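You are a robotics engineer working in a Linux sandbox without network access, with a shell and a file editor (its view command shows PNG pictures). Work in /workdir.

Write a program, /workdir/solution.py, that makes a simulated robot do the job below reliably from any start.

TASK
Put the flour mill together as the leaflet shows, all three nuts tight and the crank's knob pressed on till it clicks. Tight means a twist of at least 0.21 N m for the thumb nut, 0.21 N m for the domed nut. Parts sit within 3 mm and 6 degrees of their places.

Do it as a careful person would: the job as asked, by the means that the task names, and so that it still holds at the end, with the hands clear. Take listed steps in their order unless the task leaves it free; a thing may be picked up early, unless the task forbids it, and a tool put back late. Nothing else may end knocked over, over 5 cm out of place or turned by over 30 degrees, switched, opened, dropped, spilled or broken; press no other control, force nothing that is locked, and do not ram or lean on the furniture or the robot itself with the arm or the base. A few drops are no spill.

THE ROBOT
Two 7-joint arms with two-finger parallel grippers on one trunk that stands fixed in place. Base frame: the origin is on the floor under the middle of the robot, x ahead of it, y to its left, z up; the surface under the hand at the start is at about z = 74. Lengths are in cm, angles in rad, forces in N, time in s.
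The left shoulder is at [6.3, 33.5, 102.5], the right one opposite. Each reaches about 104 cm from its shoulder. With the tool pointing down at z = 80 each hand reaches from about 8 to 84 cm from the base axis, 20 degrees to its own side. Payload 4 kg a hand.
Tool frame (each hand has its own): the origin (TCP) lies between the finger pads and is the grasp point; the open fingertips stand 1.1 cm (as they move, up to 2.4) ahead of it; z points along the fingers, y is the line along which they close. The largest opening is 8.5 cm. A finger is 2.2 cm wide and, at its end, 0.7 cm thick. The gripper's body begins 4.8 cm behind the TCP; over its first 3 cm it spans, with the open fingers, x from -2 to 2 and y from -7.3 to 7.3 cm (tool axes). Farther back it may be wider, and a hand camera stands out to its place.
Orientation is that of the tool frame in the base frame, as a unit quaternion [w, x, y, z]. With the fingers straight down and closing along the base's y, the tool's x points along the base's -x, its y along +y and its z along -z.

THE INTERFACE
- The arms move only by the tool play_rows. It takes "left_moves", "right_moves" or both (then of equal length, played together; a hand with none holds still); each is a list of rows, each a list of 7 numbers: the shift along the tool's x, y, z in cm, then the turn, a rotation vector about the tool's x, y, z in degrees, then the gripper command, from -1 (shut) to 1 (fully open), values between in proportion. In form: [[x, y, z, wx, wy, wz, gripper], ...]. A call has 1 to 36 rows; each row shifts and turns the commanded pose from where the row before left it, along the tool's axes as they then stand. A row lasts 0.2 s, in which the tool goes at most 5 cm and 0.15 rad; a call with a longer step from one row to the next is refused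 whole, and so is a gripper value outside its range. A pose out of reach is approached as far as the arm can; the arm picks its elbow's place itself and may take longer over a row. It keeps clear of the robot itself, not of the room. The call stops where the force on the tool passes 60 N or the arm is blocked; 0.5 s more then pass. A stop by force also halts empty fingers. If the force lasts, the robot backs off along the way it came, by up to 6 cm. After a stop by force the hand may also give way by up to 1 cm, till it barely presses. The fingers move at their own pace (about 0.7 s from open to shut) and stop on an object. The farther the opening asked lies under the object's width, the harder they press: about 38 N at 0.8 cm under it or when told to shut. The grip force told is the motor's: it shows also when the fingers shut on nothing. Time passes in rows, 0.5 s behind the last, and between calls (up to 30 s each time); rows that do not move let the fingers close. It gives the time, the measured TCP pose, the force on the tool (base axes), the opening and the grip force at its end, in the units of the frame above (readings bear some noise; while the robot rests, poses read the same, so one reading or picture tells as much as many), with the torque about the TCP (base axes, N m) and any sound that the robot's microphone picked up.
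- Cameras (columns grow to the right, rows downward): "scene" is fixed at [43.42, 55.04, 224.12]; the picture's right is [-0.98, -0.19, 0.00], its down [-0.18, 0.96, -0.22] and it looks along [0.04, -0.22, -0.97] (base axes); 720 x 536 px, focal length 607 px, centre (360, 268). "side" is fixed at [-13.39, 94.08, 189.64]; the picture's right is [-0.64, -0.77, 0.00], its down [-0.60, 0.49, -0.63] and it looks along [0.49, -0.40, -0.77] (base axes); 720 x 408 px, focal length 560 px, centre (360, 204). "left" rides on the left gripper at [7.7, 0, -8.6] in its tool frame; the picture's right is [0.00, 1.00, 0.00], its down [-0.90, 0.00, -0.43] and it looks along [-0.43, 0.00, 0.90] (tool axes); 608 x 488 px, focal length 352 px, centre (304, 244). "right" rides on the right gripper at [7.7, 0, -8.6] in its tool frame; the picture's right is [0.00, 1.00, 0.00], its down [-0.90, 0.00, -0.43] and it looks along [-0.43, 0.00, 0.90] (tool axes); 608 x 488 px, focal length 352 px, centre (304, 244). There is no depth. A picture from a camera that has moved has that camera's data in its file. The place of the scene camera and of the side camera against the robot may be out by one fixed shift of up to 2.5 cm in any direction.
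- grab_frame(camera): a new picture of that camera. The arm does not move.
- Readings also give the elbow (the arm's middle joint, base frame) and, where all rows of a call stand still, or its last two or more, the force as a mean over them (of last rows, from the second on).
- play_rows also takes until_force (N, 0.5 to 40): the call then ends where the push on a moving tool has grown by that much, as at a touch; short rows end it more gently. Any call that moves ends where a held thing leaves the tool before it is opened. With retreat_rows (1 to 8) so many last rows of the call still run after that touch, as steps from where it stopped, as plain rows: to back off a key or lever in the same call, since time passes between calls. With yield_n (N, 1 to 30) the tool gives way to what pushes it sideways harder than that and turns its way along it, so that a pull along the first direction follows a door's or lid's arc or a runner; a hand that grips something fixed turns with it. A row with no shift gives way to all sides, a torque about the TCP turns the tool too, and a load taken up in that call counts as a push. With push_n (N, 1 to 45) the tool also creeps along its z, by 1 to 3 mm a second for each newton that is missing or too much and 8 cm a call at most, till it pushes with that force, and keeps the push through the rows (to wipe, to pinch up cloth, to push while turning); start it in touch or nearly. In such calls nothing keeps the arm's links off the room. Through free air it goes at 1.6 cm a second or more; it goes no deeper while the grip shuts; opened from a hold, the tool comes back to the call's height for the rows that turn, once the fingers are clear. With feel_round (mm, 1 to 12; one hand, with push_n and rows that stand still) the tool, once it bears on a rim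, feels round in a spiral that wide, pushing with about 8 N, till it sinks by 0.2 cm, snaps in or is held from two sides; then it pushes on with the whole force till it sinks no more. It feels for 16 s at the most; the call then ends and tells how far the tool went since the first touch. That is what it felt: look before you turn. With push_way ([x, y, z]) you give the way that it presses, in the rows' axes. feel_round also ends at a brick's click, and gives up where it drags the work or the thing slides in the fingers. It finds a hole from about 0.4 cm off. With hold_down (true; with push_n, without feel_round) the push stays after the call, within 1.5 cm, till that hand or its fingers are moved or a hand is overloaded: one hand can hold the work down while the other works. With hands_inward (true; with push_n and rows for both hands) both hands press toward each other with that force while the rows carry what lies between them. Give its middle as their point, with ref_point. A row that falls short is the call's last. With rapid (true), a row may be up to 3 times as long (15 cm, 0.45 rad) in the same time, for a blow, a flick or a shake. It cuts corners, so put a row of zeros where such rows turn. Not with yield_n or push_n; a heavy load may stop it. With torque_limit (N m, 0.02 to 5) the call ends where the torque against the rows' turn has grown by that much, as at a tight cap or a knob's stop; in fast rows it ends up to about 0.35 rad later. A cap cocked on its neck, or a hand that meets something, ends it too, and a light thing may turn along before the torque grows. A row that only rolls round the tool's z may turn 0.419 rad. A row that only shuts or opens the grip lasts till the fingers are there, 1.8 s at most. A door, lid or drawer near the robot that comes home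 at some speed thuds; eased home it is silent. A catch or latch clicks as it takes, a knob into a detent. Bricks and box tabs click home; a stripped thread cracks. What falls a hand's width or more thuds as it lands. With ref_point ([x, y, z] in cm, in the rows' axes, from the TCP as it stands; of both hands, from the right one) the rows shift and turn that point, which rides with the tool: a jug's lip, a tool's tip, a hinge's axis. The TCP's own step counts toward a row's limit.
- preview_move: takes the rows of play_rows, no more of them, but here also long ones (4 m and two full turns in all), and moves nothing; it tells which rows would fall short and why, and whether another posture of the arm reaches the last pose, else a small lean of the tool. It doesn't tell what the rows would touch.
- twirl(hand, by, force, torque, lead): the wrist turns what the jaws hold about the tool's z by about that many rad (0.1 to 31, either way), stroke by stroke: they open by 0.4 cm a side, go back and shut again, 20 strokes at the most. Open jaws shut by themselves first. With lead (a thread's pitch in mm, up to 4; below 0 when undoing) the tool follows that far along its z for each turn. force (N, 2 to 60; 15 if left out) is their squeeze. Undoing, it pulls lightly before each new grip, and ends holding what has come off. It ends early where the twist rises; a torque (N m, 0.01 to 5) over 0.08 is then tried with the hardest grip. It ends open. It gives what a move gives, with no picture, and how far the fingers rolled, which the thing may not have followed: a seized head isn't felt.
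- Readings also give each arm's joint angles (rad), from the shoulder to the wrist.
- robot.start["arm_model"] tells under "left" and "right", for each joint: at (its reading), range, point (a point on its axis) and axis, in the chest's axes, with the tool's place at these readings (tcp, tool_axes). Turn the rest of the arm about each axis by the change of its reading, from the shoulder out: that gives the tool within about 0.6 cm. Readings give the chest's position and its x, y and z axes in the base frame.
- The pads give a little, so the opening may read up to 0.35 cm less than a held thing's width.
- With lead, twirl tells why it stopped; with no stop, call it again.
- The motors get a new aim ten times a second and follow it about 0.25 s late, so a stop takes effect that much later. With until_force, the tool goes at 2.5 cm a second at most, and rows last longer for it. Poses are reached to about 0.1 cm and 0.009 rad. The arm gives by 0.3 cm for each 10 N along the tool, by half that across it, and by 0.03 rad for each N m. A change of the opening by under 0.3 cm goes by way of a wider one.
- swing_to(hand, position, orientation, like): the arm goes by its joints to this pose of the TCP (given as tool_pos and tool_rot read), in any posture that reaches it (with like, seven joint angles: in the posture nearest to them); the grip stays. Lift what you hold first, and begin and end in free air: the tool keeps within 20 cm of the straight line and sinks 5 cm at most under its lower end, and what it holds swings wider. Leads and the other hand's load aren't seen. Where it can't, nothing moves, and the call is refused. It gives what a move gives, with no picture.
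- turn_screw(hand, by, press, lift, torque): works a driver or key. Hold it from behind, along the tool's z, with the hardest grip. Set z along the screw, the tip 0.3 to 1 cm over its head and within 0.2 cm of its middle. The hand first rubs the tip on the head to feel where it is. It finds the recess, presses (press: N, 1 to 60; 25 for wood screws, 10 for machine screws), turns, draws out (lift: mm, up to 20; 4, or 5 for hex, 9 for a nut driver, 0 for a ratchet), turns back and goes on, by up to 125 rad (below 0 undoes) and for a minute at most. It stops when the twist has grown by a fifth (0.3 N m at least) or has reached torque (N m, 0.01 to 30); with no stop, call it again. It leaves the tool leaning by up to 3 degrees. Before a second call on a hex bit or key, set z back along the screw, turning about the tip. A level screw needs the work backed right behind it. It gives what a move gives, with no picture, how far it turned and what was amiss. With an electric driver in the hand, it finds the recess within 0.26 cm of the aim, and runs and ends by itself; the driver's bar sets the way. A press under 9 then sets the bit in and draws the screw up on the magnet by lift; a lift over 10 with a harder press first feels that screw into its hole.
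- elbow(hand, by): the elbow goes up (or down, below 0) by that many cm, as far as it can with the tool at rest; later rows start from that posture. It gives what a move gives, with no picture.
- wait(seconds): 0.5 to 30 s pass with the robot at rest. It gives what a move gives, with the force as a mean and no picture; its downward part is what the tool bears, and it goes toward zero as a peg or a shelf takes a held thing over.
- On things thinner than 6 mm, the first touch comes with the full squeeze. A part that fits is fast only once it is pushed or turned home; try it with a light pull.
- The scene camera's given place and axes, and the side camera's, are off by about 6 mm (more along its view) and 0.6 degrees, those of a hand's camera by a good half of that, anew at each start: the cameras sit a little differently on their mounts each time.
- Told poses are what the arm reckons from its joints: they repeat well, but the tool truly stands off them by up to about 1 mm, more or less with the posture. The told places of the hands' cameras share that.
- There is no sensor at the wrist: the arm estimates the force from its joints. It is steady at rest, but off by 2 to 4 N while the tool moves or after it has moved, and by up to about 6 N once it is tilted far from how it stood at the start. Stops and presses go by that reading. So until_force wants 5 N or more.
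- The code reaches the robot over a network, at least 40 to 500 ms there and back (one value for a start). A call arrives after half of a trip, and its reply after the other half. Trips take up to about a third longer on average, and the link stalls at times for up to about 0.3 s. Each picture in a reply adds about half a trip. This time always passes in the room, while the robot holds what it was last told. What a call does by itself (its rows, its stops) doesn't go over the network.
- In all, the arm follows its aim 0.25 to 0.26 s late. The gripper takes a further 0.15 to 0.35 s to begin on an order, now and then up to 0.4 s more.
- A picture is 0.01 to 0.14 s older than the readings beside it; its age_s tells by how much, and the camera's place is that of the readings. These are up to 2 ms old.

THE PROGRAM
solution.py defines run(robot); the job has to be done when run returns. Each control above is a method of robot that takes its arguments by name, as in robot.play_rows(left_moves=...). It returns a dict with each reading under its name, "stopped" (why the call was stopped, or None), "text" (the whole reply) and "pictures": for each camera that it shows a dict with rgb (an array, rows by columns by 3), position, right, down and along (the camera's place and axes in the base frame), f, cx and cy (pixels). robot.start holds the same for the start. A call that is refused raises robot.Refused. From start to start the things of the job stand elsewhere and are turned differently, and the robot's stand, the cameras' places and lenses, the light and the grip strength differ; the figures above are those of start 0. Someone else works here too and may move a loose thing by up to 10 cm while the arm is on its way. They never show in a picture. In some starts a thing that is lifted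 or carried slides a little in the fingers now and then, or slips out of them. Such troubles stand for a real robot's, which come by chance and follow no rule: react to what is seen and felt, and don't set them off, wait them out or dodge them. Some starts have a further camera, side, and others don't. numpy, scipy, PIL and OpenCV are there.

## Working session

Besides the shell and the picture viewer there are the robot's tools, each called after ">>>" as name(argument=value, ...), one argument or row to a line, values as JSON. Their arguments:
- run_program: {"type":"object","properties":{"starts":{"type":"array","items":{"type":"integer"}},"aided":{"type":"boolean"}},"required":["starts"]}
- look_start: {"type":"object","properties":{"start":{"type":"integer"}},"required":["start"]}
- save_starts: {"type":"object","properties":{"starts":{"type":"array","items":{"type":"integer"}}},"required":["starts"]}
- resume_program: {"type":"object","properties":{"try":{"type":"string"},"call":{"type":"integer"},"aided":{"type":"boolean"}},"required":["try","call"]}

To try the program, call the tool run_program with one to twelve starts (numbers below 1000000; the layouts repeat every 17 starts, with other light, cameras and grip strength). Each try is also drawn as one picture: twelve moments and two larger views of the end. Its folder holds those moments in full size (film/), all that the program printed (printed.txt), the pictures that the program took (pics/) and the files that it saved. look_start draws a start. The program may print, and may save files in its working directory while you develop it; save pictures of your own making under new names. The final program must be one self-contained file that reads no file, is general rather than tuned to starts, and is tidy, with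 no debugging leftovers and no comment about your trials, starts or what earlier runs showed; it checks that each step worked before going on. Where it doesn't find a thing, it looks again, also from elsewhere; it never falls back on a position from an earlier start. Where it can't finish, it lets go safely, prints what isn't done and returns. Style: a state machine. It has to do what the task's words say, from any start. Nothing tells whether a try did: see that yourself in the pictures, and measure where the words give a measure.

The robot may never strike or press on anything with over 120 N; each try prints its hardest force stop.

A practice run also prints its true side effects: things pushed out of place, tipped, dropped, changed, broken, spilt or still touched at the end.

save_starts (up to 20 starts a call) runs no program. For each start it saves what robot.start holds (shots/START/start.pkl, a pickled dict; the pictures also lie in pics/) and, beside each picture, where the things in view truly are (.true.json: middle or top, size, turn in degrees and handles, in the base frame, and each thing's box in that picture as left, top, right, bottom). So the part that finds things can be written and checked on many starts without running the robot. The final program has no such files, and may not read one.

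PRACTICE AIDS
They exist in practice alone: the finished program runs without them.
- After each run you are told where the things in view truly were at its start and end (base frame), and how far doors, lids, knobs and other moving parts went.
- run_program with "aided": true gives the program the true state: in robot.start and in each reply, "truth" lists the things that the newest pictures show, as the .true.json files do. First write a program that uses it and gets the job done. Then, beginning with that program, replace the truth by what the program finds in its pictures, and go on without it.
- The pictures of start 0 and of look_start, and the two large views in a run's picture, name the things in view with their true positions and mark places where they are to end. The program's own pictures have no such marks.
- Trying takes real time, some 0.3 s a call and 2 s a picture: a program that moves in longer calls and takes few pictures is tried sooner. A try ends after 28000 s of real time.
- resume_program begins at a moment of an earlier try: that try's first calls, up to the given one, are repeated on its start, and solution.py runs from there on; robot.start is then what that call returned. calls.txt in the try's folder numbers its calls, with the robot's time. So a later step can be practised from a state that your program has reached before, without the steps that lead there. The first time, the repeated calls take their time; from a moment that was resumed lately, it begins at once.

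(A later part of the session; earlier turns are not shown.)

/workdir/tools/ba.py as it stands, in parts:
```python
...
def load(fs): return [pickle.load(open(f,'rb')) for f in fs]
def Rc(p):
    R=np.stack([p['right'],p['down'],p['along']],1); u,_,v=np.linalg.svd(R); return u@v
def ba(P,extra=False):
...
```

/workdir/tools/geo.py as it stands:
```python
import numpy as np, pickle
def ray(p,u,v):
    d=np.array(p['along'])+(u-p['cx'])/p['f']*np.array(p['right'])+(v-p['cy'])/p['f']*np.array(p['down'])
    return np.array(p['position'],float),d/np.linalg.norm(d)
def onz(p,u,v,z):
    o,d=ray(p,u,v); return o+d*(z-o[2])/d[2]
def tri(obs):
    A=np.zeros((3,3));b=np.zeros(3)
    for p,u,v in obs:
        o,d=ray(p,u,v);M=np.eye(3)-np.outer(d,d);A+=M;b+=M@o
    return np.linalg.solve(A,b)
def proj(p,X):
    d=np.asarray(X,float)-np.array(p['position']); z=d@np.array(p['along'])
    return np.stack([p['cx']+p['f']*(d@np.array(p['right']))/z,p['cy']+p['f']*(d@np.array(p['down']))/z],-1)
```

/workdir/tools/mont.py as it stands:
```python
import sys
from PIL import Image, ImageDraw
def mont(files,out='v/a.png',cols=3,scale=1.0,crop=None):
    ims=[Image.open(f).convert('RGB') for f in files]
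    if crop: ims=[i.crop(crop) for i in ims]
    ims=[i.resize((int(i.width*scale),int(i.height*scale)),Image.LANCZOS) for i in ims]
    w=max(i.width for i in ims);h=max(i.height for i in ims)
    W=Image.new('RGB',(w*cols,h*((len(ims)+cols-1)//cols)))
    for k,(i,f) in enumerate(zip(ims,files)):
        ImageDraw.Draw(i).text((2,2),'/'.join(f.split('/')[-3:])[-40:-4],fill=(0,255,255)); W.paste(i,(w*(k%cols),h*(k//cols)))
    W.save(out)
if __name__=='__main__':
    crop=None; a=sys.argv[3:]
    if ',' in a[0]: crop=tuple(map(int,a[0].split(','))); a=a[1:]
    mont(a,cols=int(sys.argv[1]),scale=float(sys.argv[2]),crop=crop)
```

```bash
cd /workdir; python3 - <<'E'
import glob,numpy as np,cv2
from PIL import Image
fs=sorted(glob.glob('runs/003_start0/r_*.png'))
A=np.array([np.array(Image.open(f)) for f in fs]).astype(np.float32)
m=A.mean(0)
g=np.mean([np.hypot(cv2.Sobel(np.log(a+15),cv2.CV_32F,1,0),cv2.Sobel(np.log(a+15),cv2.CV_32F,0,1)).mean(2) for a in A],0)
top=(255*(m/255)**0.6)[280:]; bot=np.repeat(np.clip(g*150,0,255)[280:,:,None],3,2)
Image.fromarray(np.vstack([top,bot]).astype(np.uint8)).resize((1520,1040),Image.BICUBIC).save('v/a.png')
E
```

```text
(no output)
```

View /workdir/v/a.png

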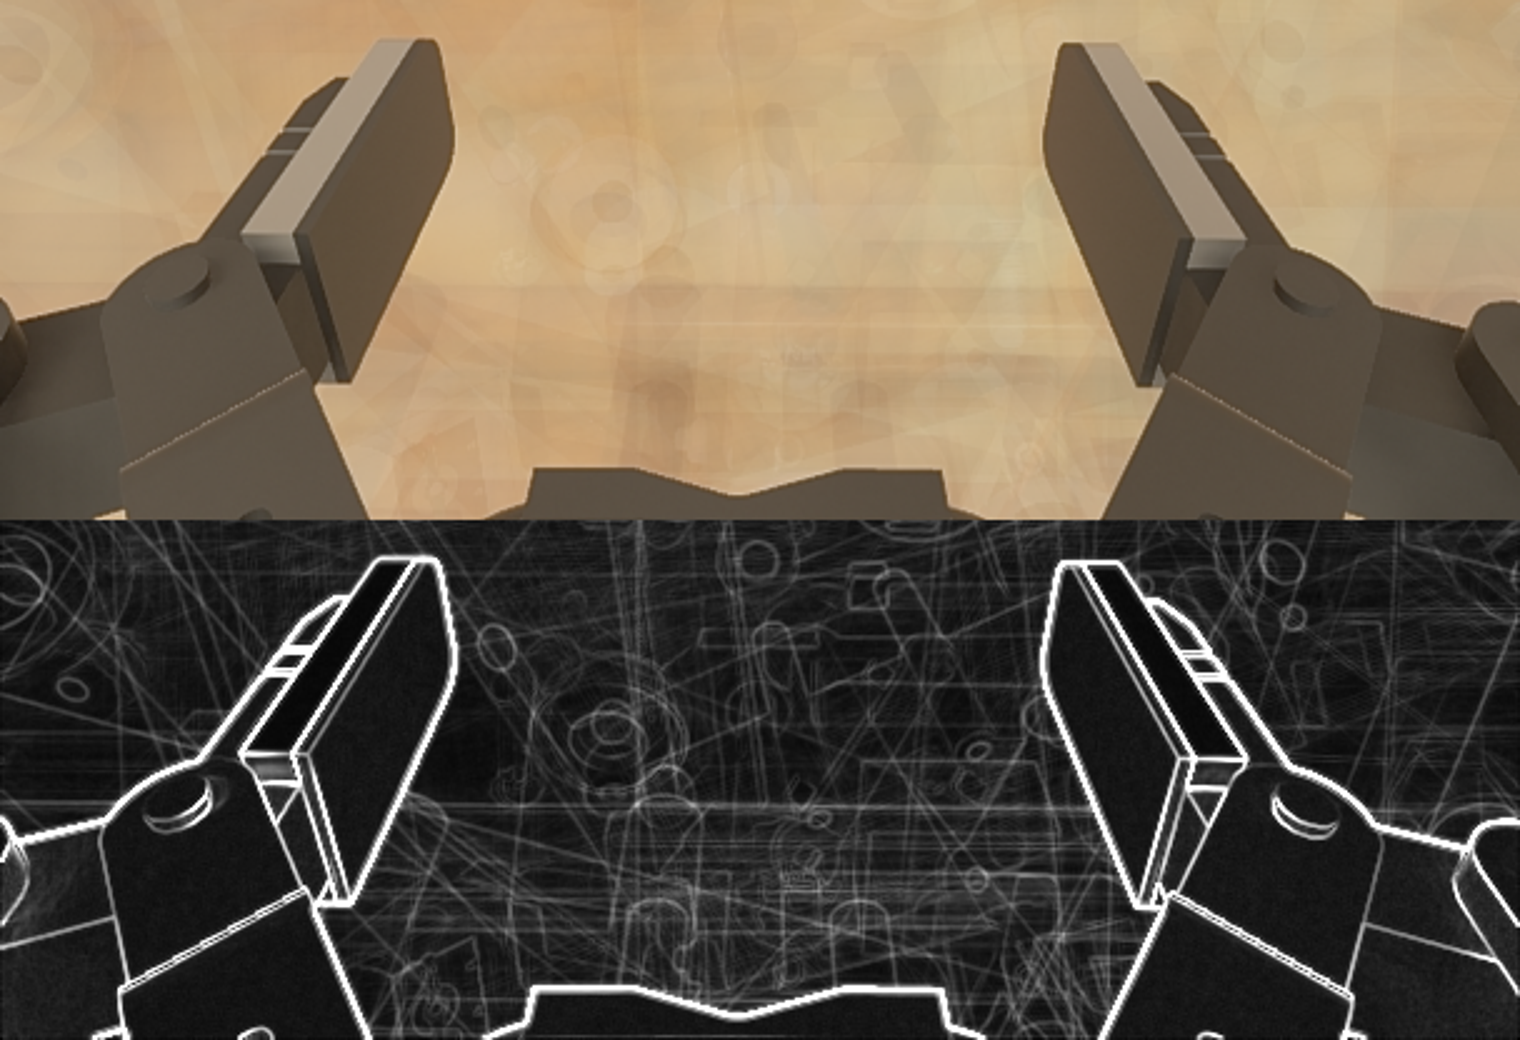

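```bash
cd /workdir; cat > tools/fing.py <<'E'
import sys,glob,pickle,cv2,numpy as np
from scipy.spatial.transform import Rotation as Rot
from scipy.optimize import least_squares
np.set_printoptions(suppress=True,precision=3,linewidth=160)
def q2R(q): return Rot.from_quat([q[1],q[2],q[3],q[0]]).as_matrix()
ims=[];C=[];RR=[]
for s in range(17):
    d=pickle.load(open(f'shots/{s}/start.pkl','rb'))
    for h in('left','right'):
        p=d['pictures'][h]; R=np.array(d['arm_model'][h]['tool_axes']).T; R=q2R(d[h+'_tool_rot'])
        C.append(R.T@(p['position']-d[h+'_tool_pos'])); RR.append(R.T@np.stack([p['right'],p['down'],p['along']],1)); ims.append(p['rgb'].astype(np.float32))
C=np.array(C);RR=np.array(RR)
print(C[:8]); print(C.mean(0),C.std(0)); print(RR.mean(0).round(4).tolist(),RR.std(0))
E
python3 tools/fing.py; python3 tools/mont.py 6 0.5 shots/{1,2,3,4,5,6,7,8,9,10,11,12}/pics/000_{left,right}.png
```

```text
[[ 7.643  0.022 -8.675]
 [ 7.61   0.06  -8.56 ]
 [ 7.62  -0.01  -8.71 ]
 [ 7.57   0.002 -8.54 ]
 [ 7.65  -0.04  -8.7  ]
 [ 7.59  -0.06  -8.53 ]
 [ 7.705  0.091 -8.721]
 [ 7.79   0.07  -8.51 ]]
[ 7.683  0.01  -8.595] [0.071 0.057 0.119]
[[-0.0001, -0.9025, -0.4307], [1.0, -0.0001, -0.0001], [0.0, -0.4307, 0.9025]] [[0.001 0.    0.001]
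 [0.    0.001 0.001]
 [0.001 0.001 0.   ]]
```

View /workdir/v/a.png

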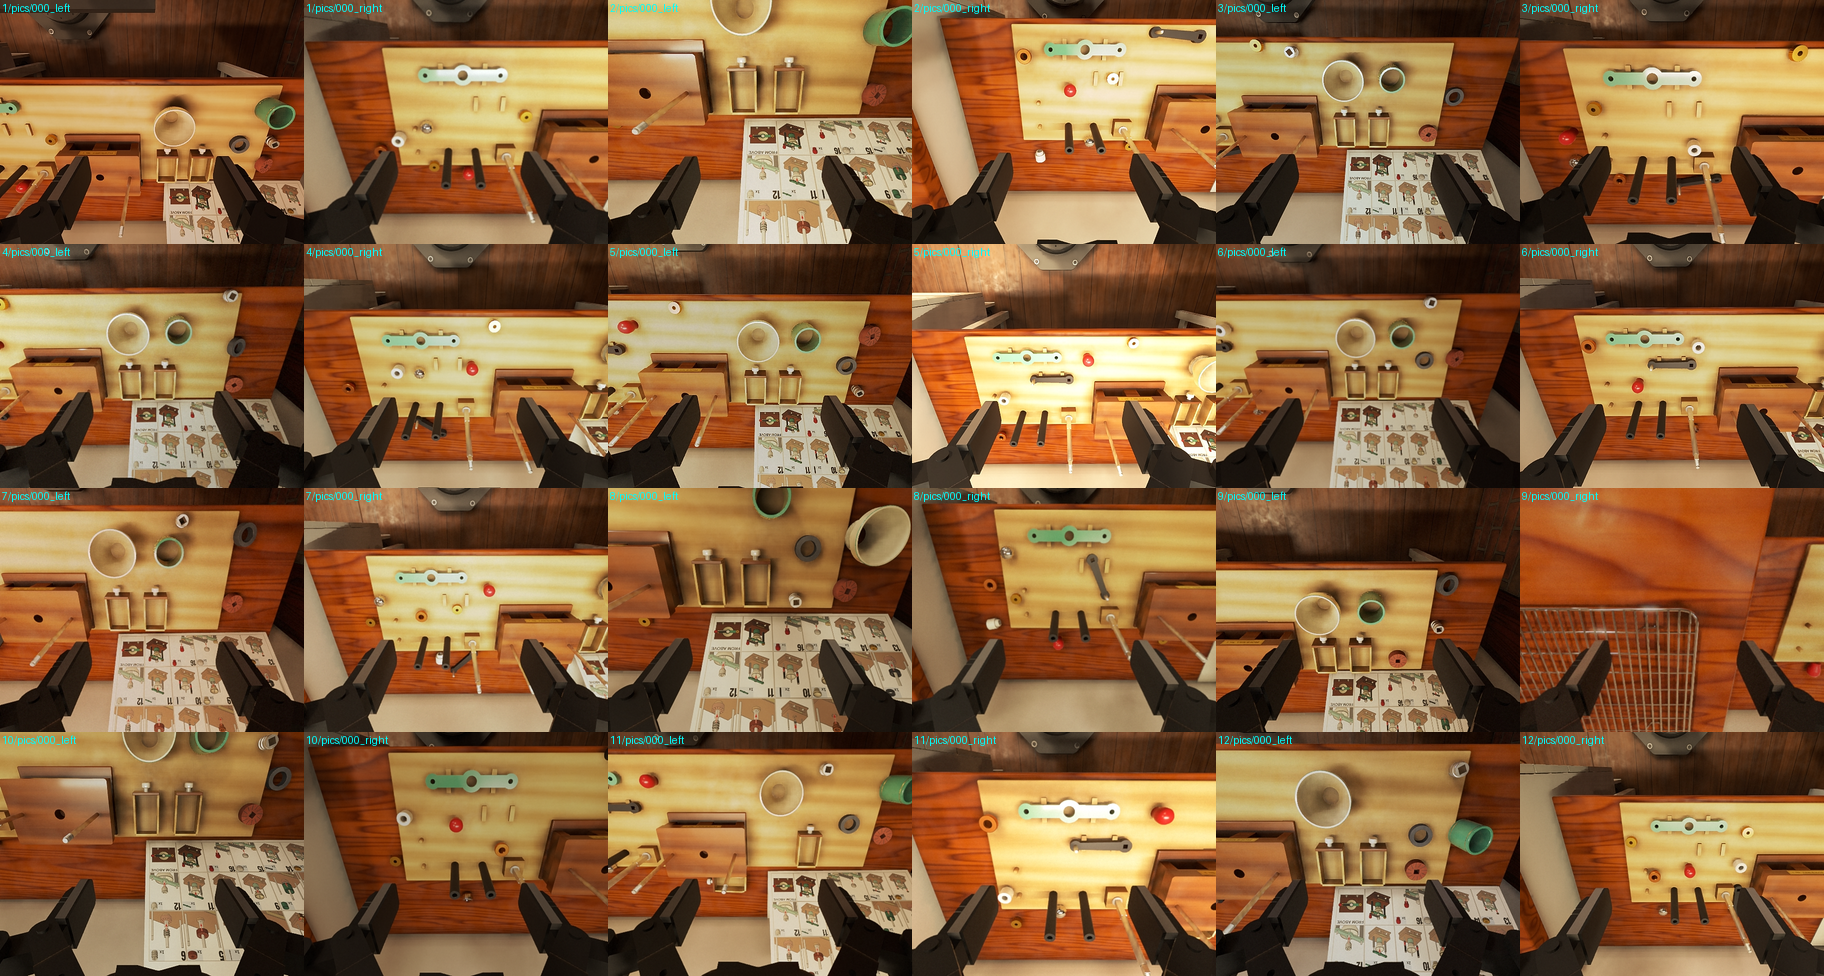

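```bash
cd /workdir; python3 - <<'E'
import sys,glob,pickle,numpy as np
from scipy.spatial.transform import Rotation as Rot
np.set_printoptions(suppress=True,precision=3,linewidth=160)
def q2R(q): return Rot.from_quat([q[1],q[2],q[3],q[0]]).as_matrix()
M=np.array([[0,-.9025,-.4307],[1,0,0],[0,-.4307,.9025]])
for h in('left','right'):
  for f in sorted(glob.glob(f'runs/003_start0/{h[0]}_*.pkl'))[::2]:
    p=pickle.load(open(f,'rb'));d=p['read'];R=q2R(d[h+'_tool_rot'])
    print(f[-14:],d[h+'_tool_pos'],R.T@(p['position']-d[h+'_tool_pos']),np.degrees(Rot.from_matrix(R.T@np.stack([p['right'],p['down'],p['along']],1)@M.T).as_rotvec()))
E
```

```text
t0/l_base0.pkl [44.53, 20.01, 98.52] [ 7.631  0.011 -8.681] [-0.006  0.079 -0.027]
t0/l_base2.pkl [59.05, 16.9, 103.01] [ 7.726  0.052 -8.646] [-0.066 -0.04   0.078]
t0/l_case0.pkl [45.05, 51.49, 85.29] [ 7.627  0.027 -8.695] [-0.011 -0.012  0.009]
/l_drawer0.pkl [56.09, 43.96, 86.4] [ 7.64   0.013 -8.71 ] [0.029 0.069 0.017]
/l_hopper0.pkl [45.18, 40.48, 86.24] [ 7.62   0.026 -8.7  ] [ 0.006 -0.028  0.042]
/l_hopper2.pkl [37.52, 45.01, 87.95] [ 7.604  0.057 -8.643] [0.019 0.106 0.118]
0/l_upper1.pkl [59.01, 65.1, 94.88] [ 7.665 -0.05  -8.666] [-0.044 -0.036  0.028]
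t0/l_worm1.pkl [43.27, 67.94, 81.12] [ 7.792 -0.017 -8.613] [-0.004 -0.019  0.014]
r_bearing0.pkl [58.21, 2.35, 103.02] [ 7.634 -0.124 -8.568] [ 0.021 -0.027 -0.081]
/r_bridge0.pkl [40.83, -5.55, 85.99] [ 7.657  0.075 -8.515] [-0.09  -0.055  0.01 ]
t0/r_bush0.pkl [64.63, -21.91, 81.91] [ 7.643  0.079 -8.565] [0.063 0.045 0.037]
0/r_crank0.pkl [49.2, 0.38, 82.73] [ 7.616  0.095 -8.551] [0.059 0.057 0.041]
rt0/r_knob.pkl [71.42, -2.94, 80.61] [ 7.66  -0.051 -8.526] [-0.045 -0.052 -0.012]
rt0/r_nut1.pkl [36.61, 15.71, 101.79] [ 7.552 -0.017 -8.594] [-0.123  0.043  0.091]
t0/r_nutb1.pkl [49.63, -25.42, 102.48] [ 7.684  0.037 -8.544] [-0.038  0.116  0.049]
art0/r_sp0.pkl [61.38, -8.93, 102.13] [ 7.626  0.059 -8.545] [-0.1    0.07  -0.038]
art0/r_sp2.pkl [58.36, 5.34, 102.99] [ 7.569 -0.004 -8.583] [-0.011  0.039  0.015]
```

```bash
cd /workdir; python3 - <<'E'
import sys; sys.path.insert(0,'tools')
from ba import *
np.set_printoptions(suppress=True,precision=3,linewidth=160)
M=np.array([[0,-.9025,-.4307],[1,0,0],[0,-.4307,.9025]])
d='runs/003_start0'
for h in('left','right'):
  for al in (-1,0,1,2):
    P=load(sorted(glob.glob(f'{d}/c{h[0]}?.pkl'))+sorted(glob.glob(f'{d}/{h[0]}_*.pkl')))
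    Ds=[]
    for p in P:
        R=Rc(p)@M.T; c=np.array(p['read'][h+'_tool_pos'])+R@[7.7,0,-8.6]; D=p['position']-c; Ds.append(D)
        p['position']=c+al*D
    print(h,al,end=' '); ba(P)
  print(np.mean(Ds,0),np.std(Ds,0))
E
```

```text
left -1 4242 2914 0.5842217955588496 [-0.174  0.1    1.138] [-0.035  0.259 -0.743] [] table 73.97842726297287 83
left 0 4247 3262 0.41691540608226124 [-0.116  0.141  1.026] [-0.004  0.158 -0.685] [] table 73.95592494425942 107
left 1 4251 3520 0.3277522179946046 [-0.082  0.203  0.913] [ 0.057  0.095 -0.639] [] table 74.02231430380019 117
left 2 4250 3627 0.3925661197300834 [-0.059  0.247  0.835] [ 0.104  0.05  -0.59 ] [] table 74.0802282325355 132
[0.052 0.015 0.063] [0.021 0.031 0.025]
right -1 5885 4654 0.406640228250431 [ 0.154  0.188 -0.436] [-0.02  -0.007 -0.426] [] table 74.07165138248729 3019
right 0 5896 4711 0.36800405525550617 [ 0.147  0.16  -0.47 ] [-0.04  -0.008 -0.36 ] [] table 74.01808247270806 3146
right 1 5898 4711 0.36334172674516335 [ 0.133  0.114 -0.498] [-0.082 -0.001 -0.302] [] table 73.96305600577077 3155
right 2 5899 4679 0.3930941194157346 [ 0.124  0.084 -0.521] [-0.103  0.    -0.245] [] table 73.90476606954743 3011
[ 0.056  0.068 -0.061] [0.023 0.025 0.018]
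```

```bash
cd /workdir
cat > tools/fing.py <<'E'
import sys,glob,pickle,cv2,numpy as np
from PIL import Image
from scipy.spatial.transform import Rotation as Rot
from scipy.optimize import least_squares
np.set_printoptions(suppress=True,precision=3,linewidth=160)
M=np.array([[0,-.9025,-.4307],[1,0,0],[0,-.4307,.9025]]); C0=np.array([7.7,0,-8.6]); F=352.2; PP=np.array([303.5,243.5])
ims=[]
for s in range(17):
    d=pickle.load(open(f'shots/{s}/start.pkl','rb'))
    for h in('left','right'): ims.append(d['pictures'][h]['rgb'].astype(np.float32).mean(2))
def cam(x): return C0+M@x[:3], M@Rot.from_rotvec(x[3:]).as_matrix()
def proj(x,X):
    c,R=cam(x); q=(X-c)@R; return PP+F*q[...,:2]/q[...,2:]
xr=np.array([.133,.114,-.498,*np.radians([-.082,0,-.3])])
def back(X,Y,ax,val):
    c,R=cam(xr); d=R@np.r_[(np.array([X/2.5-.3,Y/2.5+280-.3])-PP)/F,1]; return c+d*(val-c[ax])/d[ax]
segs=[((365,58),(252,221),0,1.1),((381,40),(430,39),0,1.0),((442,60),(453,128),1,-4.255),((445,180),(354,372),1,-4.255),((319,396),(364,512),0,1.95),((30,318),(100,302),0,.9),((208,233),(260,163),0,.75),((540,469),(630,469),0,1.45),((645,471),(725,493),0,1.45),((533,474),(528,500),2,None)]
S=[]
for a,b,ax,v in segs:
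    if v is None: v=S[7][0][2]
    S.append([back(*a,ax,v),back(*b,ax,v)])
S=np.array(S); print(S.reshape(-1,6))
# order ends so that the dark side is known
dark=[1,-1,-1,-1,-1,-1,-1,-1,-1,1]
for i,k in enumerate(dark):
    if k>0: S[i]=S[i][::-1].copy()
N=[14,4,6,14,10,6,6,6,5,3]
idx=np.concatenate([[i]*n for i,n in enumerate(N)]); tt=np.concatenate([np.linspace(0,1,n) for n in N])[:,None]
def pts(S):
    X=S[idx,0]*(1-tt)+S[idx,1]*tt; T=S[idx,1]-S[idx,0]
    return np.vstack([X,X*[1,-1,1]]),np.vstack([T,-T*[1,-1,1]])
def search(im,x,S,r):
    X,T=pts(S); u=proj(x,X); t=proj(x,X+.01*T)-u; t/=np.linalg.norm(t,axis=1)[:,None]; n=np.c_[t[:,1],-t[:,0]]
    s=np.arange(-r-1,r+1.01,.5); g=0
    for k in(-2,-1,0,1,2):
        q=(u[:,None]+k*t[:,None]+s[None,:,None]*n[:,None]).astype(np.float32)
        g=g+cv2.remap(im,q[...,0],q[...,1],cv2.INTER_LINEAR,borderMode=cv2.BORDER_REPLICATE)/5
    d=(g[:,4:]-g[:,:-4]+g[:,3:-1]-g[:,1:-3]); k=np.clip((d/(g[:,:-4]+30 if r>3 else 1)).argmax(1),1,d.shape[1]-2); I=np.arange(len(k))
    a,b,c=d[I,k-1],d[I,k],d[I,k+1]; o=s[2:-2][k]+.25*np.clip((a-c)/np.minimum(a-2*b+c,-1e-3),-1,1)
    e=u+n*o[:,None]
    return e,n,np.clip(b/40,0,1)*(e[:,1]<485)*(b>12)
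xs=[];obs=[]
pri=np.array([.3,.3,.5,.006,.006,.006])
for im in ims:
    best=None
    L=cv2.GaussianBlur(np.log(im+20),(0,0),1.5); X,T=pts(S)
    for dx in np.arange(-.7,.71,.07):
     for dy in np.arange(-.7,.71,.07):
      for dz in np.arange(-1.2,1.21,.2):
        c=C0+M@[dx,dy,dz]; q=(X-c)@M; u=PP+F*q[:,:2]/q[:,2:]
        if best is None:
            t=proj(np.zeros(6),X+.01*T)-proj(np.zeros(6),X); t/=np.linalg.norm(t,axis=1)[:,None]; n=np.c_[t[:,1],-t[:,0]]
        f=lambda u:L[np.clip(u[:,1],0,487).astype(int),np.clip(u[:,0],0,607).astype(int)]
        sc=np.clip(f(u+4*n)-f(u-4*n),-.5,.5).sum()
        if best is None or sc>best[0]: best=(sc,np.array([dx,dy,dz,0,0,0]))
    x=best[1]
    for r in(7,4,2):
        e,n,w=search(im,x,S,r)
        x=least_squares(lambda x:np.r_[((proj(x,pts(S)[0])-e)*n).sum(1)*w,x/pri*.3],x,loss='soft_l1',f_scale=.5,x_scale=pri).x
    xs.append(x)
xs=np.array(xs); S0=S.copy()
for it in range(2):
    obs=[search(im,x,S,2) for im,x in zip(ims,xs)]
    def f(z):
        S_=z[:60].reshape(-1,2,3); X=pts(S_)[0]; xs_=z[60:].reshape(-1,6)
        r=np.concatenate([((proj(x,X)-e)*n).sum(1)*w for x,(e,n,w) in zip(xs_,obs)]); r=r/np.sqrt(1+abs(r)/.3)
        return np.r_[r,(xs_/pri*.2).ravel(),(S_-S0).ravel()*.5,(S_[2:4,:,1].ravel()+4.255)*50,(S_[[0,3,4,5,6,7],0,0]-S_[[0,3,4,5,6,7],1,0])*50,(S_[0,0,0]+S_[3,0,0])*50,(S_[0,0,1]-S_[0,1,1])*50]
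    o=least_squares(f,np.r_[S.ravel(),xs.ravel()],x_scale='jac',max_nfev=15); S=o.x[:60].reshape(-1,2,3); xs=o.x[60:].reshape(-1,6); print(np.median(abs(o.fun[o.fun!=0])))
print(S.reshape(-1,6)); print(np.c_[xs[:,:3],np.degrees(xs[:,3:])][:6]); print(xs.mean(0)*[1,1,1,57,57,57],xs.std(0)*[1,1,1,57,57,57],abs(xs).max(0))
pickle.dump((S,xs),open('v/fing.p','wb'))
E
time python3 tools/fing.py
```

```text
[[ 1.1   -4.986  0.381  1.1   -4.982 -2.441]
 [ 1.    -5.016  0.943  1.    -4.358  0.973]
 [ 0.64  -4.255  0.993 -0.507 -4.255  0.947]
 [-0.96  -4.255  0.384 -0.891 -4.255 -2.639]
 [ 1.95  -2.993 -4.938  1.95  -2.352 -5.724]
 [ 0.9   -6.55  -3.439  0.9   -6.029 -3.259]
 [ 0.75  -5.621 -2.263  0.75  -5.621 -1.204]
 [ 1.45  -1.422 -5.136  1.45  -0.776 -5.132]
 [ 1.45  -0.667 -5.146  1.45  -0.088 -5.296]
 [ 1.392 -1.478 -5.136  1.085 -1.548 -5.136]]
0.08526545565053041
0.08852749512117195
[[ 1.086 -4.9   -2.407  1.091 -4.907  0.226]
 [ 1.075 -5.11   0.654  0.984 -4.644  0.806]
 [-0.171 -4.254  0.995 -1.606 -4.255  0.958]
 [-1.086 -4.254 -0.147 -1.085 -4.257 -2.943]
 [ 1.547 -3.146 -4.741  1.548 -2.373 -5.644]
 [ 0.866 -6.55  -3.439  0.866 -6.006 -3.317]
 [ 0.603 -5.684 -1.672  0.603 -5.674 -0.068]
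 [ 0.86  -1.507 -4.832  0.86  -0.974 -4.833]
 [ 0.805 -0.577 -4.864  0.876  0.067 -5.073]
 [ 0.924 -1.559 -4.802  0.953 -1.554 -4.424]]
[[-0.151  0.373  0.644  0.466  0.243 -0.533]
 [ 0.153  0.21  -0.449 -0.192 -0.021 -0.267]
 [ 0.022 -0.287 -0.037 -0.39  -0.138  0.129]
 [-0.17   0.062  0.045 -0.252 -0.276 -0.018]
 [-0.04  -0.244 -0.11  -0.16  -0.092  0.28 ]
 [-0.56  -0.149 -0.64  -0.17  -0.005 -0.419]]
[-0.018  0.066 -0.05  -0.057  0.007 -0.07 ] [0.183 0.223 0.465 0.273 0.208 0.455] [0.56  0.407 0.905 0.015 0.008 0.039]
real	0m18.397s
user	0m25.639s
sys	0m0.164s
```

```bash
cd /workdir; python3 tools/mont.py 3 0.9 shots/{1,2,3,5,9,13}/pics/000_side.png shots/{8,9,13}/pics/000_scene.png
```

```text
(no output)
```

View /workdir/v/a.png

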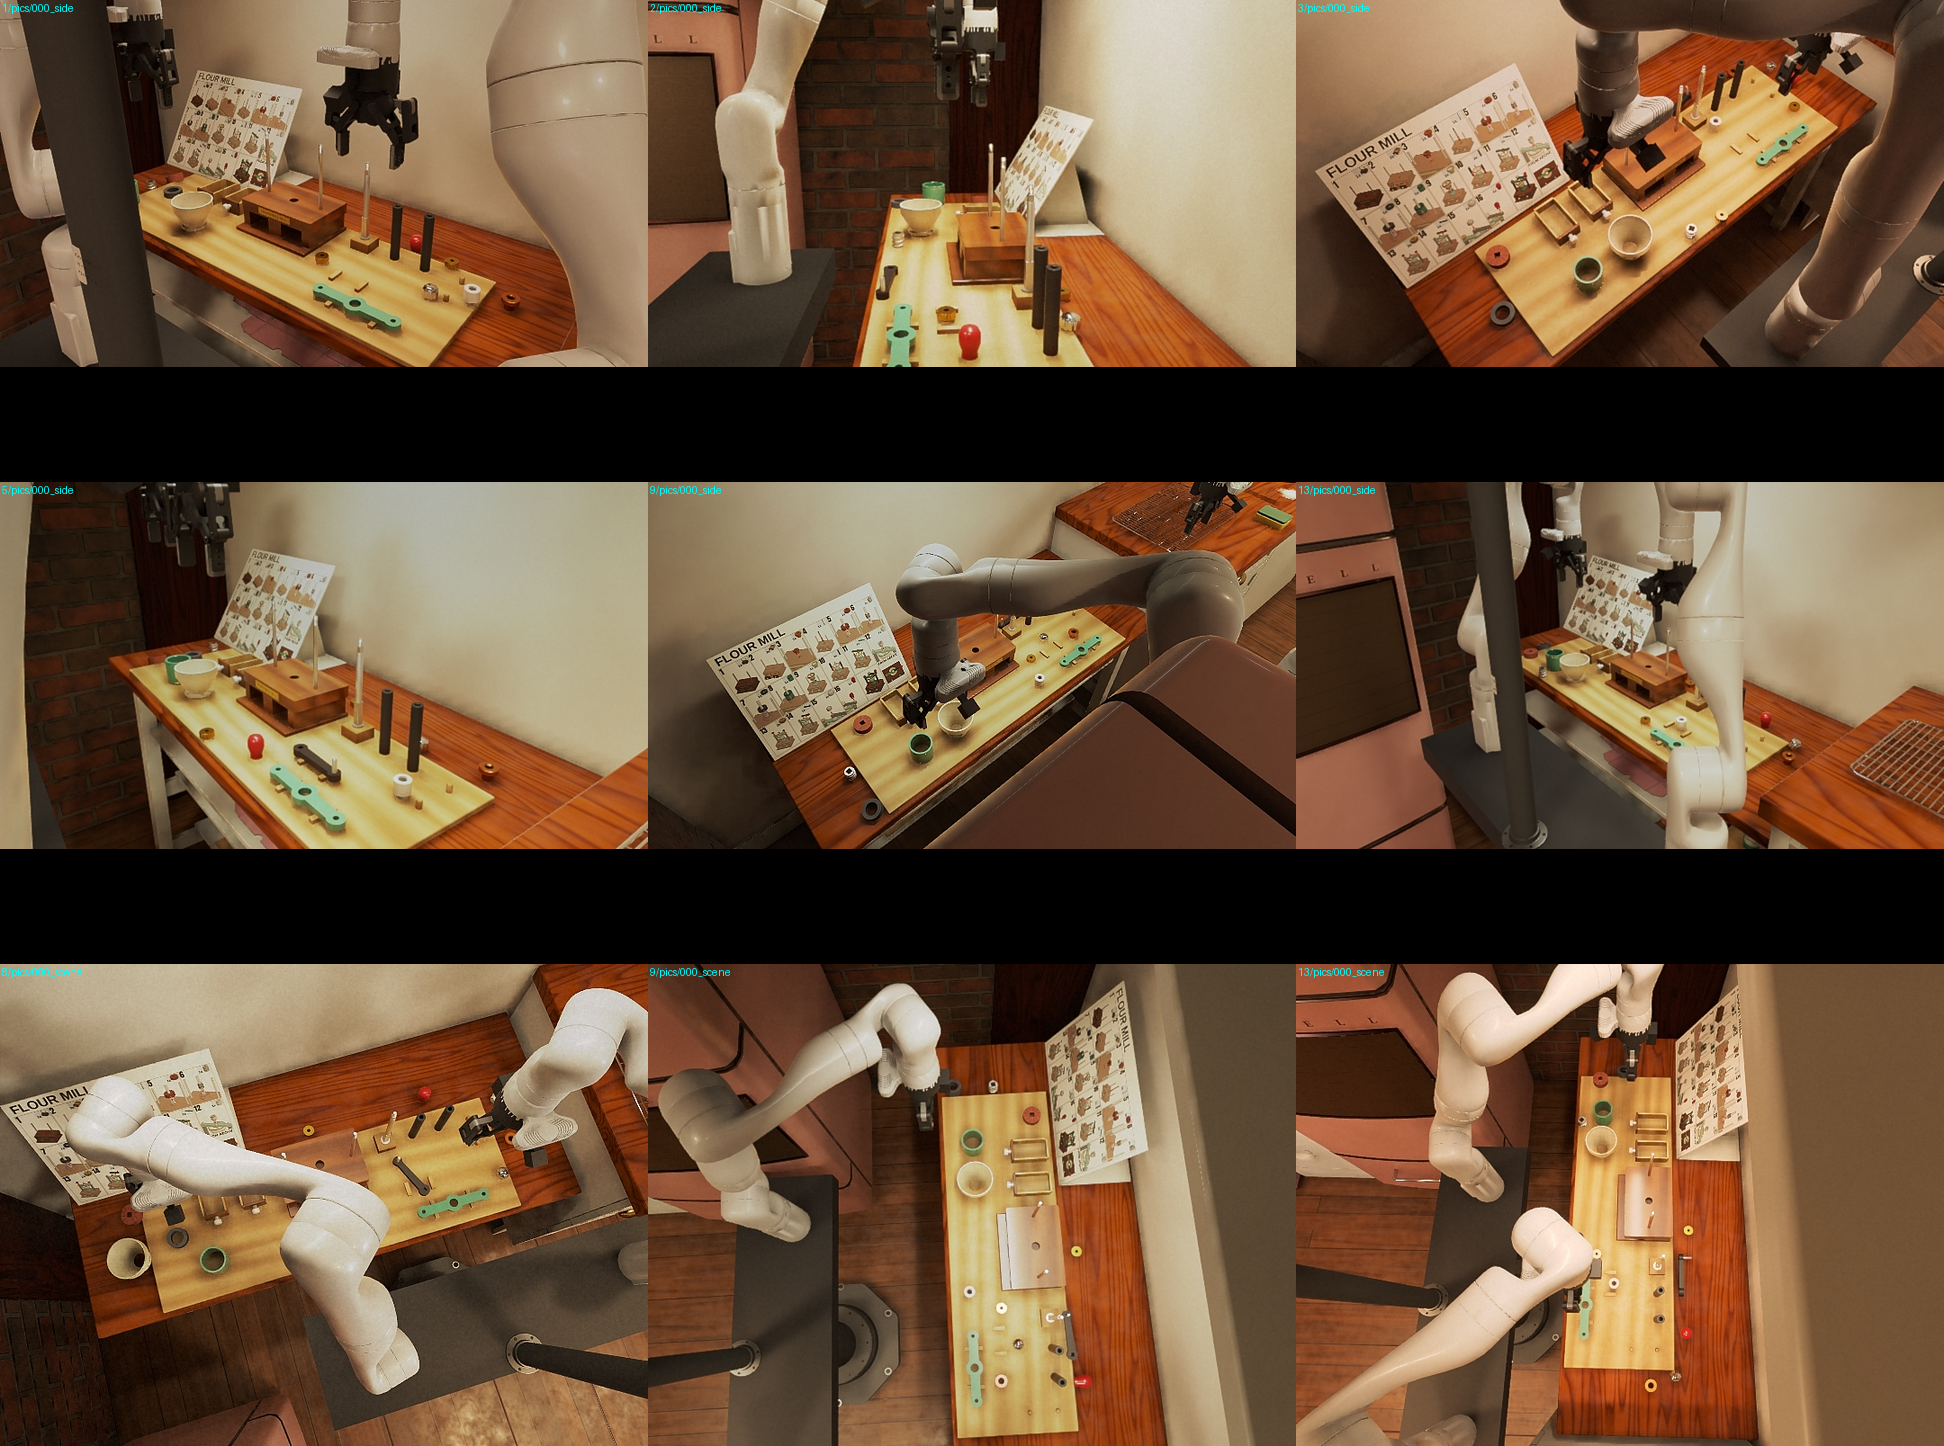

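```bash
cd /workdir; python3 - <<'E'
import sys,glob; sys.path.insert(0,'tools')
from geo import *
np.set_printoptions(suppress=True,precision=2,linewidth=160)
SS={0:(61,5.3),9:(71,5.3),13:(56,10.3),8:(51,15.3),2:(51,15.3)}
def P(s,c):
    p=dict(pickle.load(open(f'shots/{s}/start.pkl','rb'))['pictures'][c]); p['position']=p['position']-[*SS[s],0]; return p
b=tri([(P(9,'side'),454,27),(P(13,'side'),686,228)]);print('counter back',b, 'front',onz(P(13,'side'),532,350,b[2]))
print('fridge foot',onz(P(0,'scene'),470,422,5),onz(P(9,'scene'),250,165,5),onz(P(13,'scene'),262,150,5))
for z in(140,150,160,170): print('fridge top',onz(P(9,'side'),630,172,z),onz(P(0,'side'),600,120,z))
from scipy.spatial.transform import Rotation as Rot
d=pickle.load(open('shots/0/start.pkl','rb'))
for h in('left','right'):
  m=d['arm_model'][h]
  L=[pickle.load(open(f,'rb'))['read'] for f in glob.glob(f'runs/003_start0/{h[0]}_*.pkl')+glob.glob(f'runs/003_start0/c{h[0]}?.pkl')]
  for r in sorted(L,key=lambda r:r['time_s']):
    q=np.array(r[h+'_joint angles']);R=np.eye(3);t=np.zeros(3)
    for i in range(7):
        a=np.array(m['axis'][i]);Ri=Rot.from_rotvec(a/np.linalg.norm(a)*(q[i]-m['at'][i])).as_matrix();p=np.array(m['point'][i]); t=t+R@(p-Ri@p);R=R@Ri
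    print(h[0],r['time_s'],q,np.array(r[h+'_elbow']).round(0),np.array(r[h+'_tool_pos']).round(0),R@m['tcp']+t+r['chest position']-r[h+'_tool_pos'],[v for k,v in r.items() if 'hardest' in k])
E
```

```text
counter back [ 23.95 -44.45  90.2 ] front [-31.56 -45.14  90.2 ]
fridge foot [-56.38  47.64   5.  ] [-55.59  86.23   5.  ] [-56.65  93.55   5.  ]
fridge top [-57.83  29.71 140.  ] [-52.2   29.91 140.  ]
fridge top [-59.99  41.56 150.  ] [-56.67  41.77 150.  ]
fridge top [-62.15  53.41 160.  ] [-61.14  53.63 160.  ]
fridge top [-64.31  65.25 170.  ] [-65.61  65.49 170.  ]
l 137.4 [ 0.18  0.52  1.08  1.62 -0.47  1.29 -2.16] [ 27.  30. 139.] [44. 55. 99.] [0.04 0.01 0.05] []
l 140.2 [ 0.29  0.73  0.87  1.25 -0.1   1.42 -1.63] [ 33.  26. 134.] [ 54.  52. 100.] [0.01 0.02 0.01] []
l 142.9 [-0.33  0.7   0.42  1.07 -0.28  1.42 -0.34] [ 32.  42. 135.] [56. 62. 99.] [ 0.04 -0.02  0.05] []
l 145.7 [-0.55  0.23  0.1   1.85 -0.41  0.74  0.89] [ 14.  39. 144.] [ 49.  55. 100.] [ 0.    0.09 -0.04] []
l 148.3 [-1.64  0.25 -0.53  2.42 -1.47  0.66  2.44] [  5.  43. 143.] [39. 55. 96.] [-0.01  0.05 -0.02] []
l 151.2 [-0.64  0.53 -0.26  1.33 -0.04  1.28  1.47] [ 23.  46. 139.] [ 54.  52. 100.] [0.01 0.07 0.07] []
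l 156.2 [ 0.9   0.8   1.14  1.68  0.09  0.99 -1.56] [ 26.  10. 131.] [52. 43. 97.] [ 0.01 -0.04  0.02] []
l 161.3 [-0.2   0.95  0.96  1.48 -0.82  1.15 -1.83] [ 40.  41. 127.] [48. 68. 82.] [-0.04 -0.03  0.02] []
l 170.3 [-1.15  0.69 -0.19  1.96 -0.97  0.39  1.91] [ 16.  58. 135.] [43. 68. 81.] [-0.    0.01 -0.  ] []
l 179.2 [-0.17  1.11  0.95  1.05 -0.85  1.34 -2.16] [ 43.  40. 121.] [61. 65. 82.] [-0.1   0.07 -0.  ] []
l 185.1 [-0.24  1.2   1.62  0.94 -1.52  1.98 -3.06] [ 44.  43. 117.] [59. 65. 95.] [-0.    0.04 -0.01] []
l 189.9 [ 0.36  1.04  1.5   1.87 -1.07  1.36 -1.7 ] [ 41.  21. 123.] [45. 51. 85.] [ 0.05 -0.01  0.02] []
l 198.9 [-0.4   0.45  0.48  2.42 -1.71  0.57  2.41] [ 23.  41. 140.] [41. 51. 84.] [-0.05  0.07  0.03] []
l 207.6 [ 0.66  1.09  1.64  1.97 -1.1   1.46 -1.85] [ 36.  11. 122.] [45. 40. 86.] [0.03 0.02 0.  ] []
l 216.4 [ 1.85 -0.22  2.18  2.53 -1.12  0.01  1.5 ] [ 10.  41. 144.] [41. 41. 90.] [-0.04  0.04 -0.05] []
l 225.5 [ 0.46  1.06  1.4   1.57 -1.05  1.42 -2.12] [ 40.  18. 123.] [56. 44. 86.] [-0.05  0.01 -0.02] []
l 233.9 [-0.21  0.46  0.17  2.2  -1.62  0.24  1.9 ] [ 24.  37. 140.] [53. 44. 86.] [ 0.01  0.02 -0.02] []
l 247.4 [-1.48  0.36 -1.01  2.53 -0.64 -0.05 -1.93] [  7.  47. 142.] [38. 45. 88.] [-0.03  0.   -0.01] ['31 N']
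l 253.3 [-1.63 -0.88 -1.18  2.09 -1.09  1.18 -2.38] [  7.   0. 129.] [45. 20. 99.] [-0.01 -0.01  0.02] ['31 N']
l 257.5 [-1.73 -1.09 -1.48  2.42 -1.78  0.99 -1.91] [ 11.  -4. 121.] [46. 20. 86.] [-0.02  0.02 -0.03] ['31 N']
l 263.9 [-2.28 -1.   -1.8   0.84 -0.55  1.78 -1.5 ] [ 28.   5. 125.] [ 59.  17. 103.] [ 0.03 -0.06  0.03] ['31 N']
l 268.2 [-2.1  -0.39 -2.1   1.72 -0.41  0.8   0.12] [ 13.  18. 141.] [ 56.  20. 103.] [-0.01  0.02 -0.02] ['31 N']
r 5.1 [ 0.54  0.46  0.01  1.33 -0.01  1.35  2.62] [ 22. -24. 140.] [ 48.  -8. 103.] [0.02 0.01 0.02] []
r 8.7 [ 0.37  0.98 -0.8   0.51  0.68  2.05  3.06] [ 38. -21. 126.] [ 55.  -6. 104.] [-0.04  0.01 -0.01] []
r 10.9 [ 0.29  1.   -1.1   0.6   0.9   2.05  3.06] [ 40. -24. 126.] [ 55.  -7. 103.] [-0.02  0.03 -0.  ] []
r 12.1 [ 0.28  1.01 -1.15  0.62  0.94  2.05  3.06] [ 40. -24. 125.] [ 55.  -7. 103.] [ 0.    0.03 -0.04] []
r 14.1 [ 0.25  1.01 -1.28  0.76  1.06  2.05  3.06] [ 40. -25. 125.] [ 54.  -7. 103.] [-0.03  0.01 -0.01] []
r 20.3 [ 0.1   0.78 -0.84  0.95  0.5   1.44  0.29] [ 35. -31. 133.] [ 60.  -4. 104.] [ 0.   -0.01 -0.01] []
r 25.5 [ 0.87  1.16 -0.09  0.16  0.79  2.04 -1.5 ] [ 31.  -4. 119.] [ 58.   2. 103.] [-0.02  0.04 -0.01] []
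r 27.7 [ 0.89  1.17  0.09  0.14  0.62  2.05 -1.49] [ 31.  -3. 119.] [ 58.   2. 103.] [-0.   -0.03  0.02] []
r 32.9 [ 1.35  0.8   0.03  1.76  1.21  0.81 -2.31] [ 13.  -4. 132.] [39. 13. 84.] [-0.08  0.12  0.  ] []
r 43.0 [ 0.58  1.07 -0.91  1.22  0.83  1.23  1.66] [ 37. -14. 123.] [39. 16. 82.] [0.02 0.02 0.02] []
r 49.4 [ 0.97  1.02 -1.03  0.7   1.2   2.05  3.05] [ 27.  -4. 125.] [ 37.  16. 102.] [ 0.    0.01 -0.  ] []
r 55.7 [ 0.16  1.03 -1.03  1.41  0.92  1.21  1.84] [ 42. -28. 124.] [49.  0. 83.] [ 0.03 -0.05 -0.01] []
r 66.2 [ 1.34  0.78  0.29  2.13  1.74  0.52 -2.85] [ 13.  -4. 132.] [43.  1. 80.] [0.05 0.04 0.05] []
r 75.8 [ 1.45  0.99  1.44  1.82 -1.02  1.32 -2.88] [ 11.   2. 125.] [41. -6. 86.] [ 0.02 -0.03  0.02] []
r 80.5 [ 1.39  1.1   2.11  1.68 -1.17  2.05 -3.06] [ 14.   4. 121.] [ 40.  -6. 103.] [-0.    0.04  0.04] []
r 86.1 [ 0.92  1.2   1.49  1.8  -1.23  1.41 -2.31] [ 31.  -2. 117.] [ 52. -25.  80.] [-0.02  0.04  0.01] []
r 92.0 [ 0.82  1.02  2.01  1.78 -1.26  2.04 -3.06] [ 32.  -8. 124.] [ 50. -25. 102.] [-0.02  0.    0.01] []
r 97.8 [ 0.72  1.27  1.44  1.25 -1.25  1.54 -2.64] [ 37.  -7. 114.] [ 65. -22.  82.] [-0.02 -0.03 -0.03] []
r 102.8 [ 0.62  1.11  1.83  1.04 -1.44  2.04 -3.06] [ 38. -12. 121.] [ 64. -22. 103.] [-0.01  0.04  0.04] []
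r 106.6 [ 0.9   1.24  2.09  1.13 -1.6   2.05 -3.06] [ 32.  -2. 115.] [ 61.  -9. 102.] [ 0.   -0.02  0.01] []
r 110.8 [ 1.45  1.37  2.02  1.64 -1.44  1.57 -2.89] [ 12.   8. 110.] [53. -0. 95.] [0.01 0.04 0.05] []
r 115.9 [ 0.8   1.11  1.44  0.14 -1.15  2.05 -2.64] [ 33.  -6. 121.] [ 58.   5. 103.] [ 0.03 -0.01  0.03] []
r 122.9 [ 0.66  1.14  0.08  0.24  0.26  1.97 -2.11] [ 37. -10. 120.] [61. -3. 97.] [-0.03  0.04 -0.03] []
r 130.0 [ 0.64  0.94  0.2   1.33  0.26  0.44 -0.78] [ 34. -13. 127.] [71. -3. 81.] [0.04 0.03 0.09] []
```

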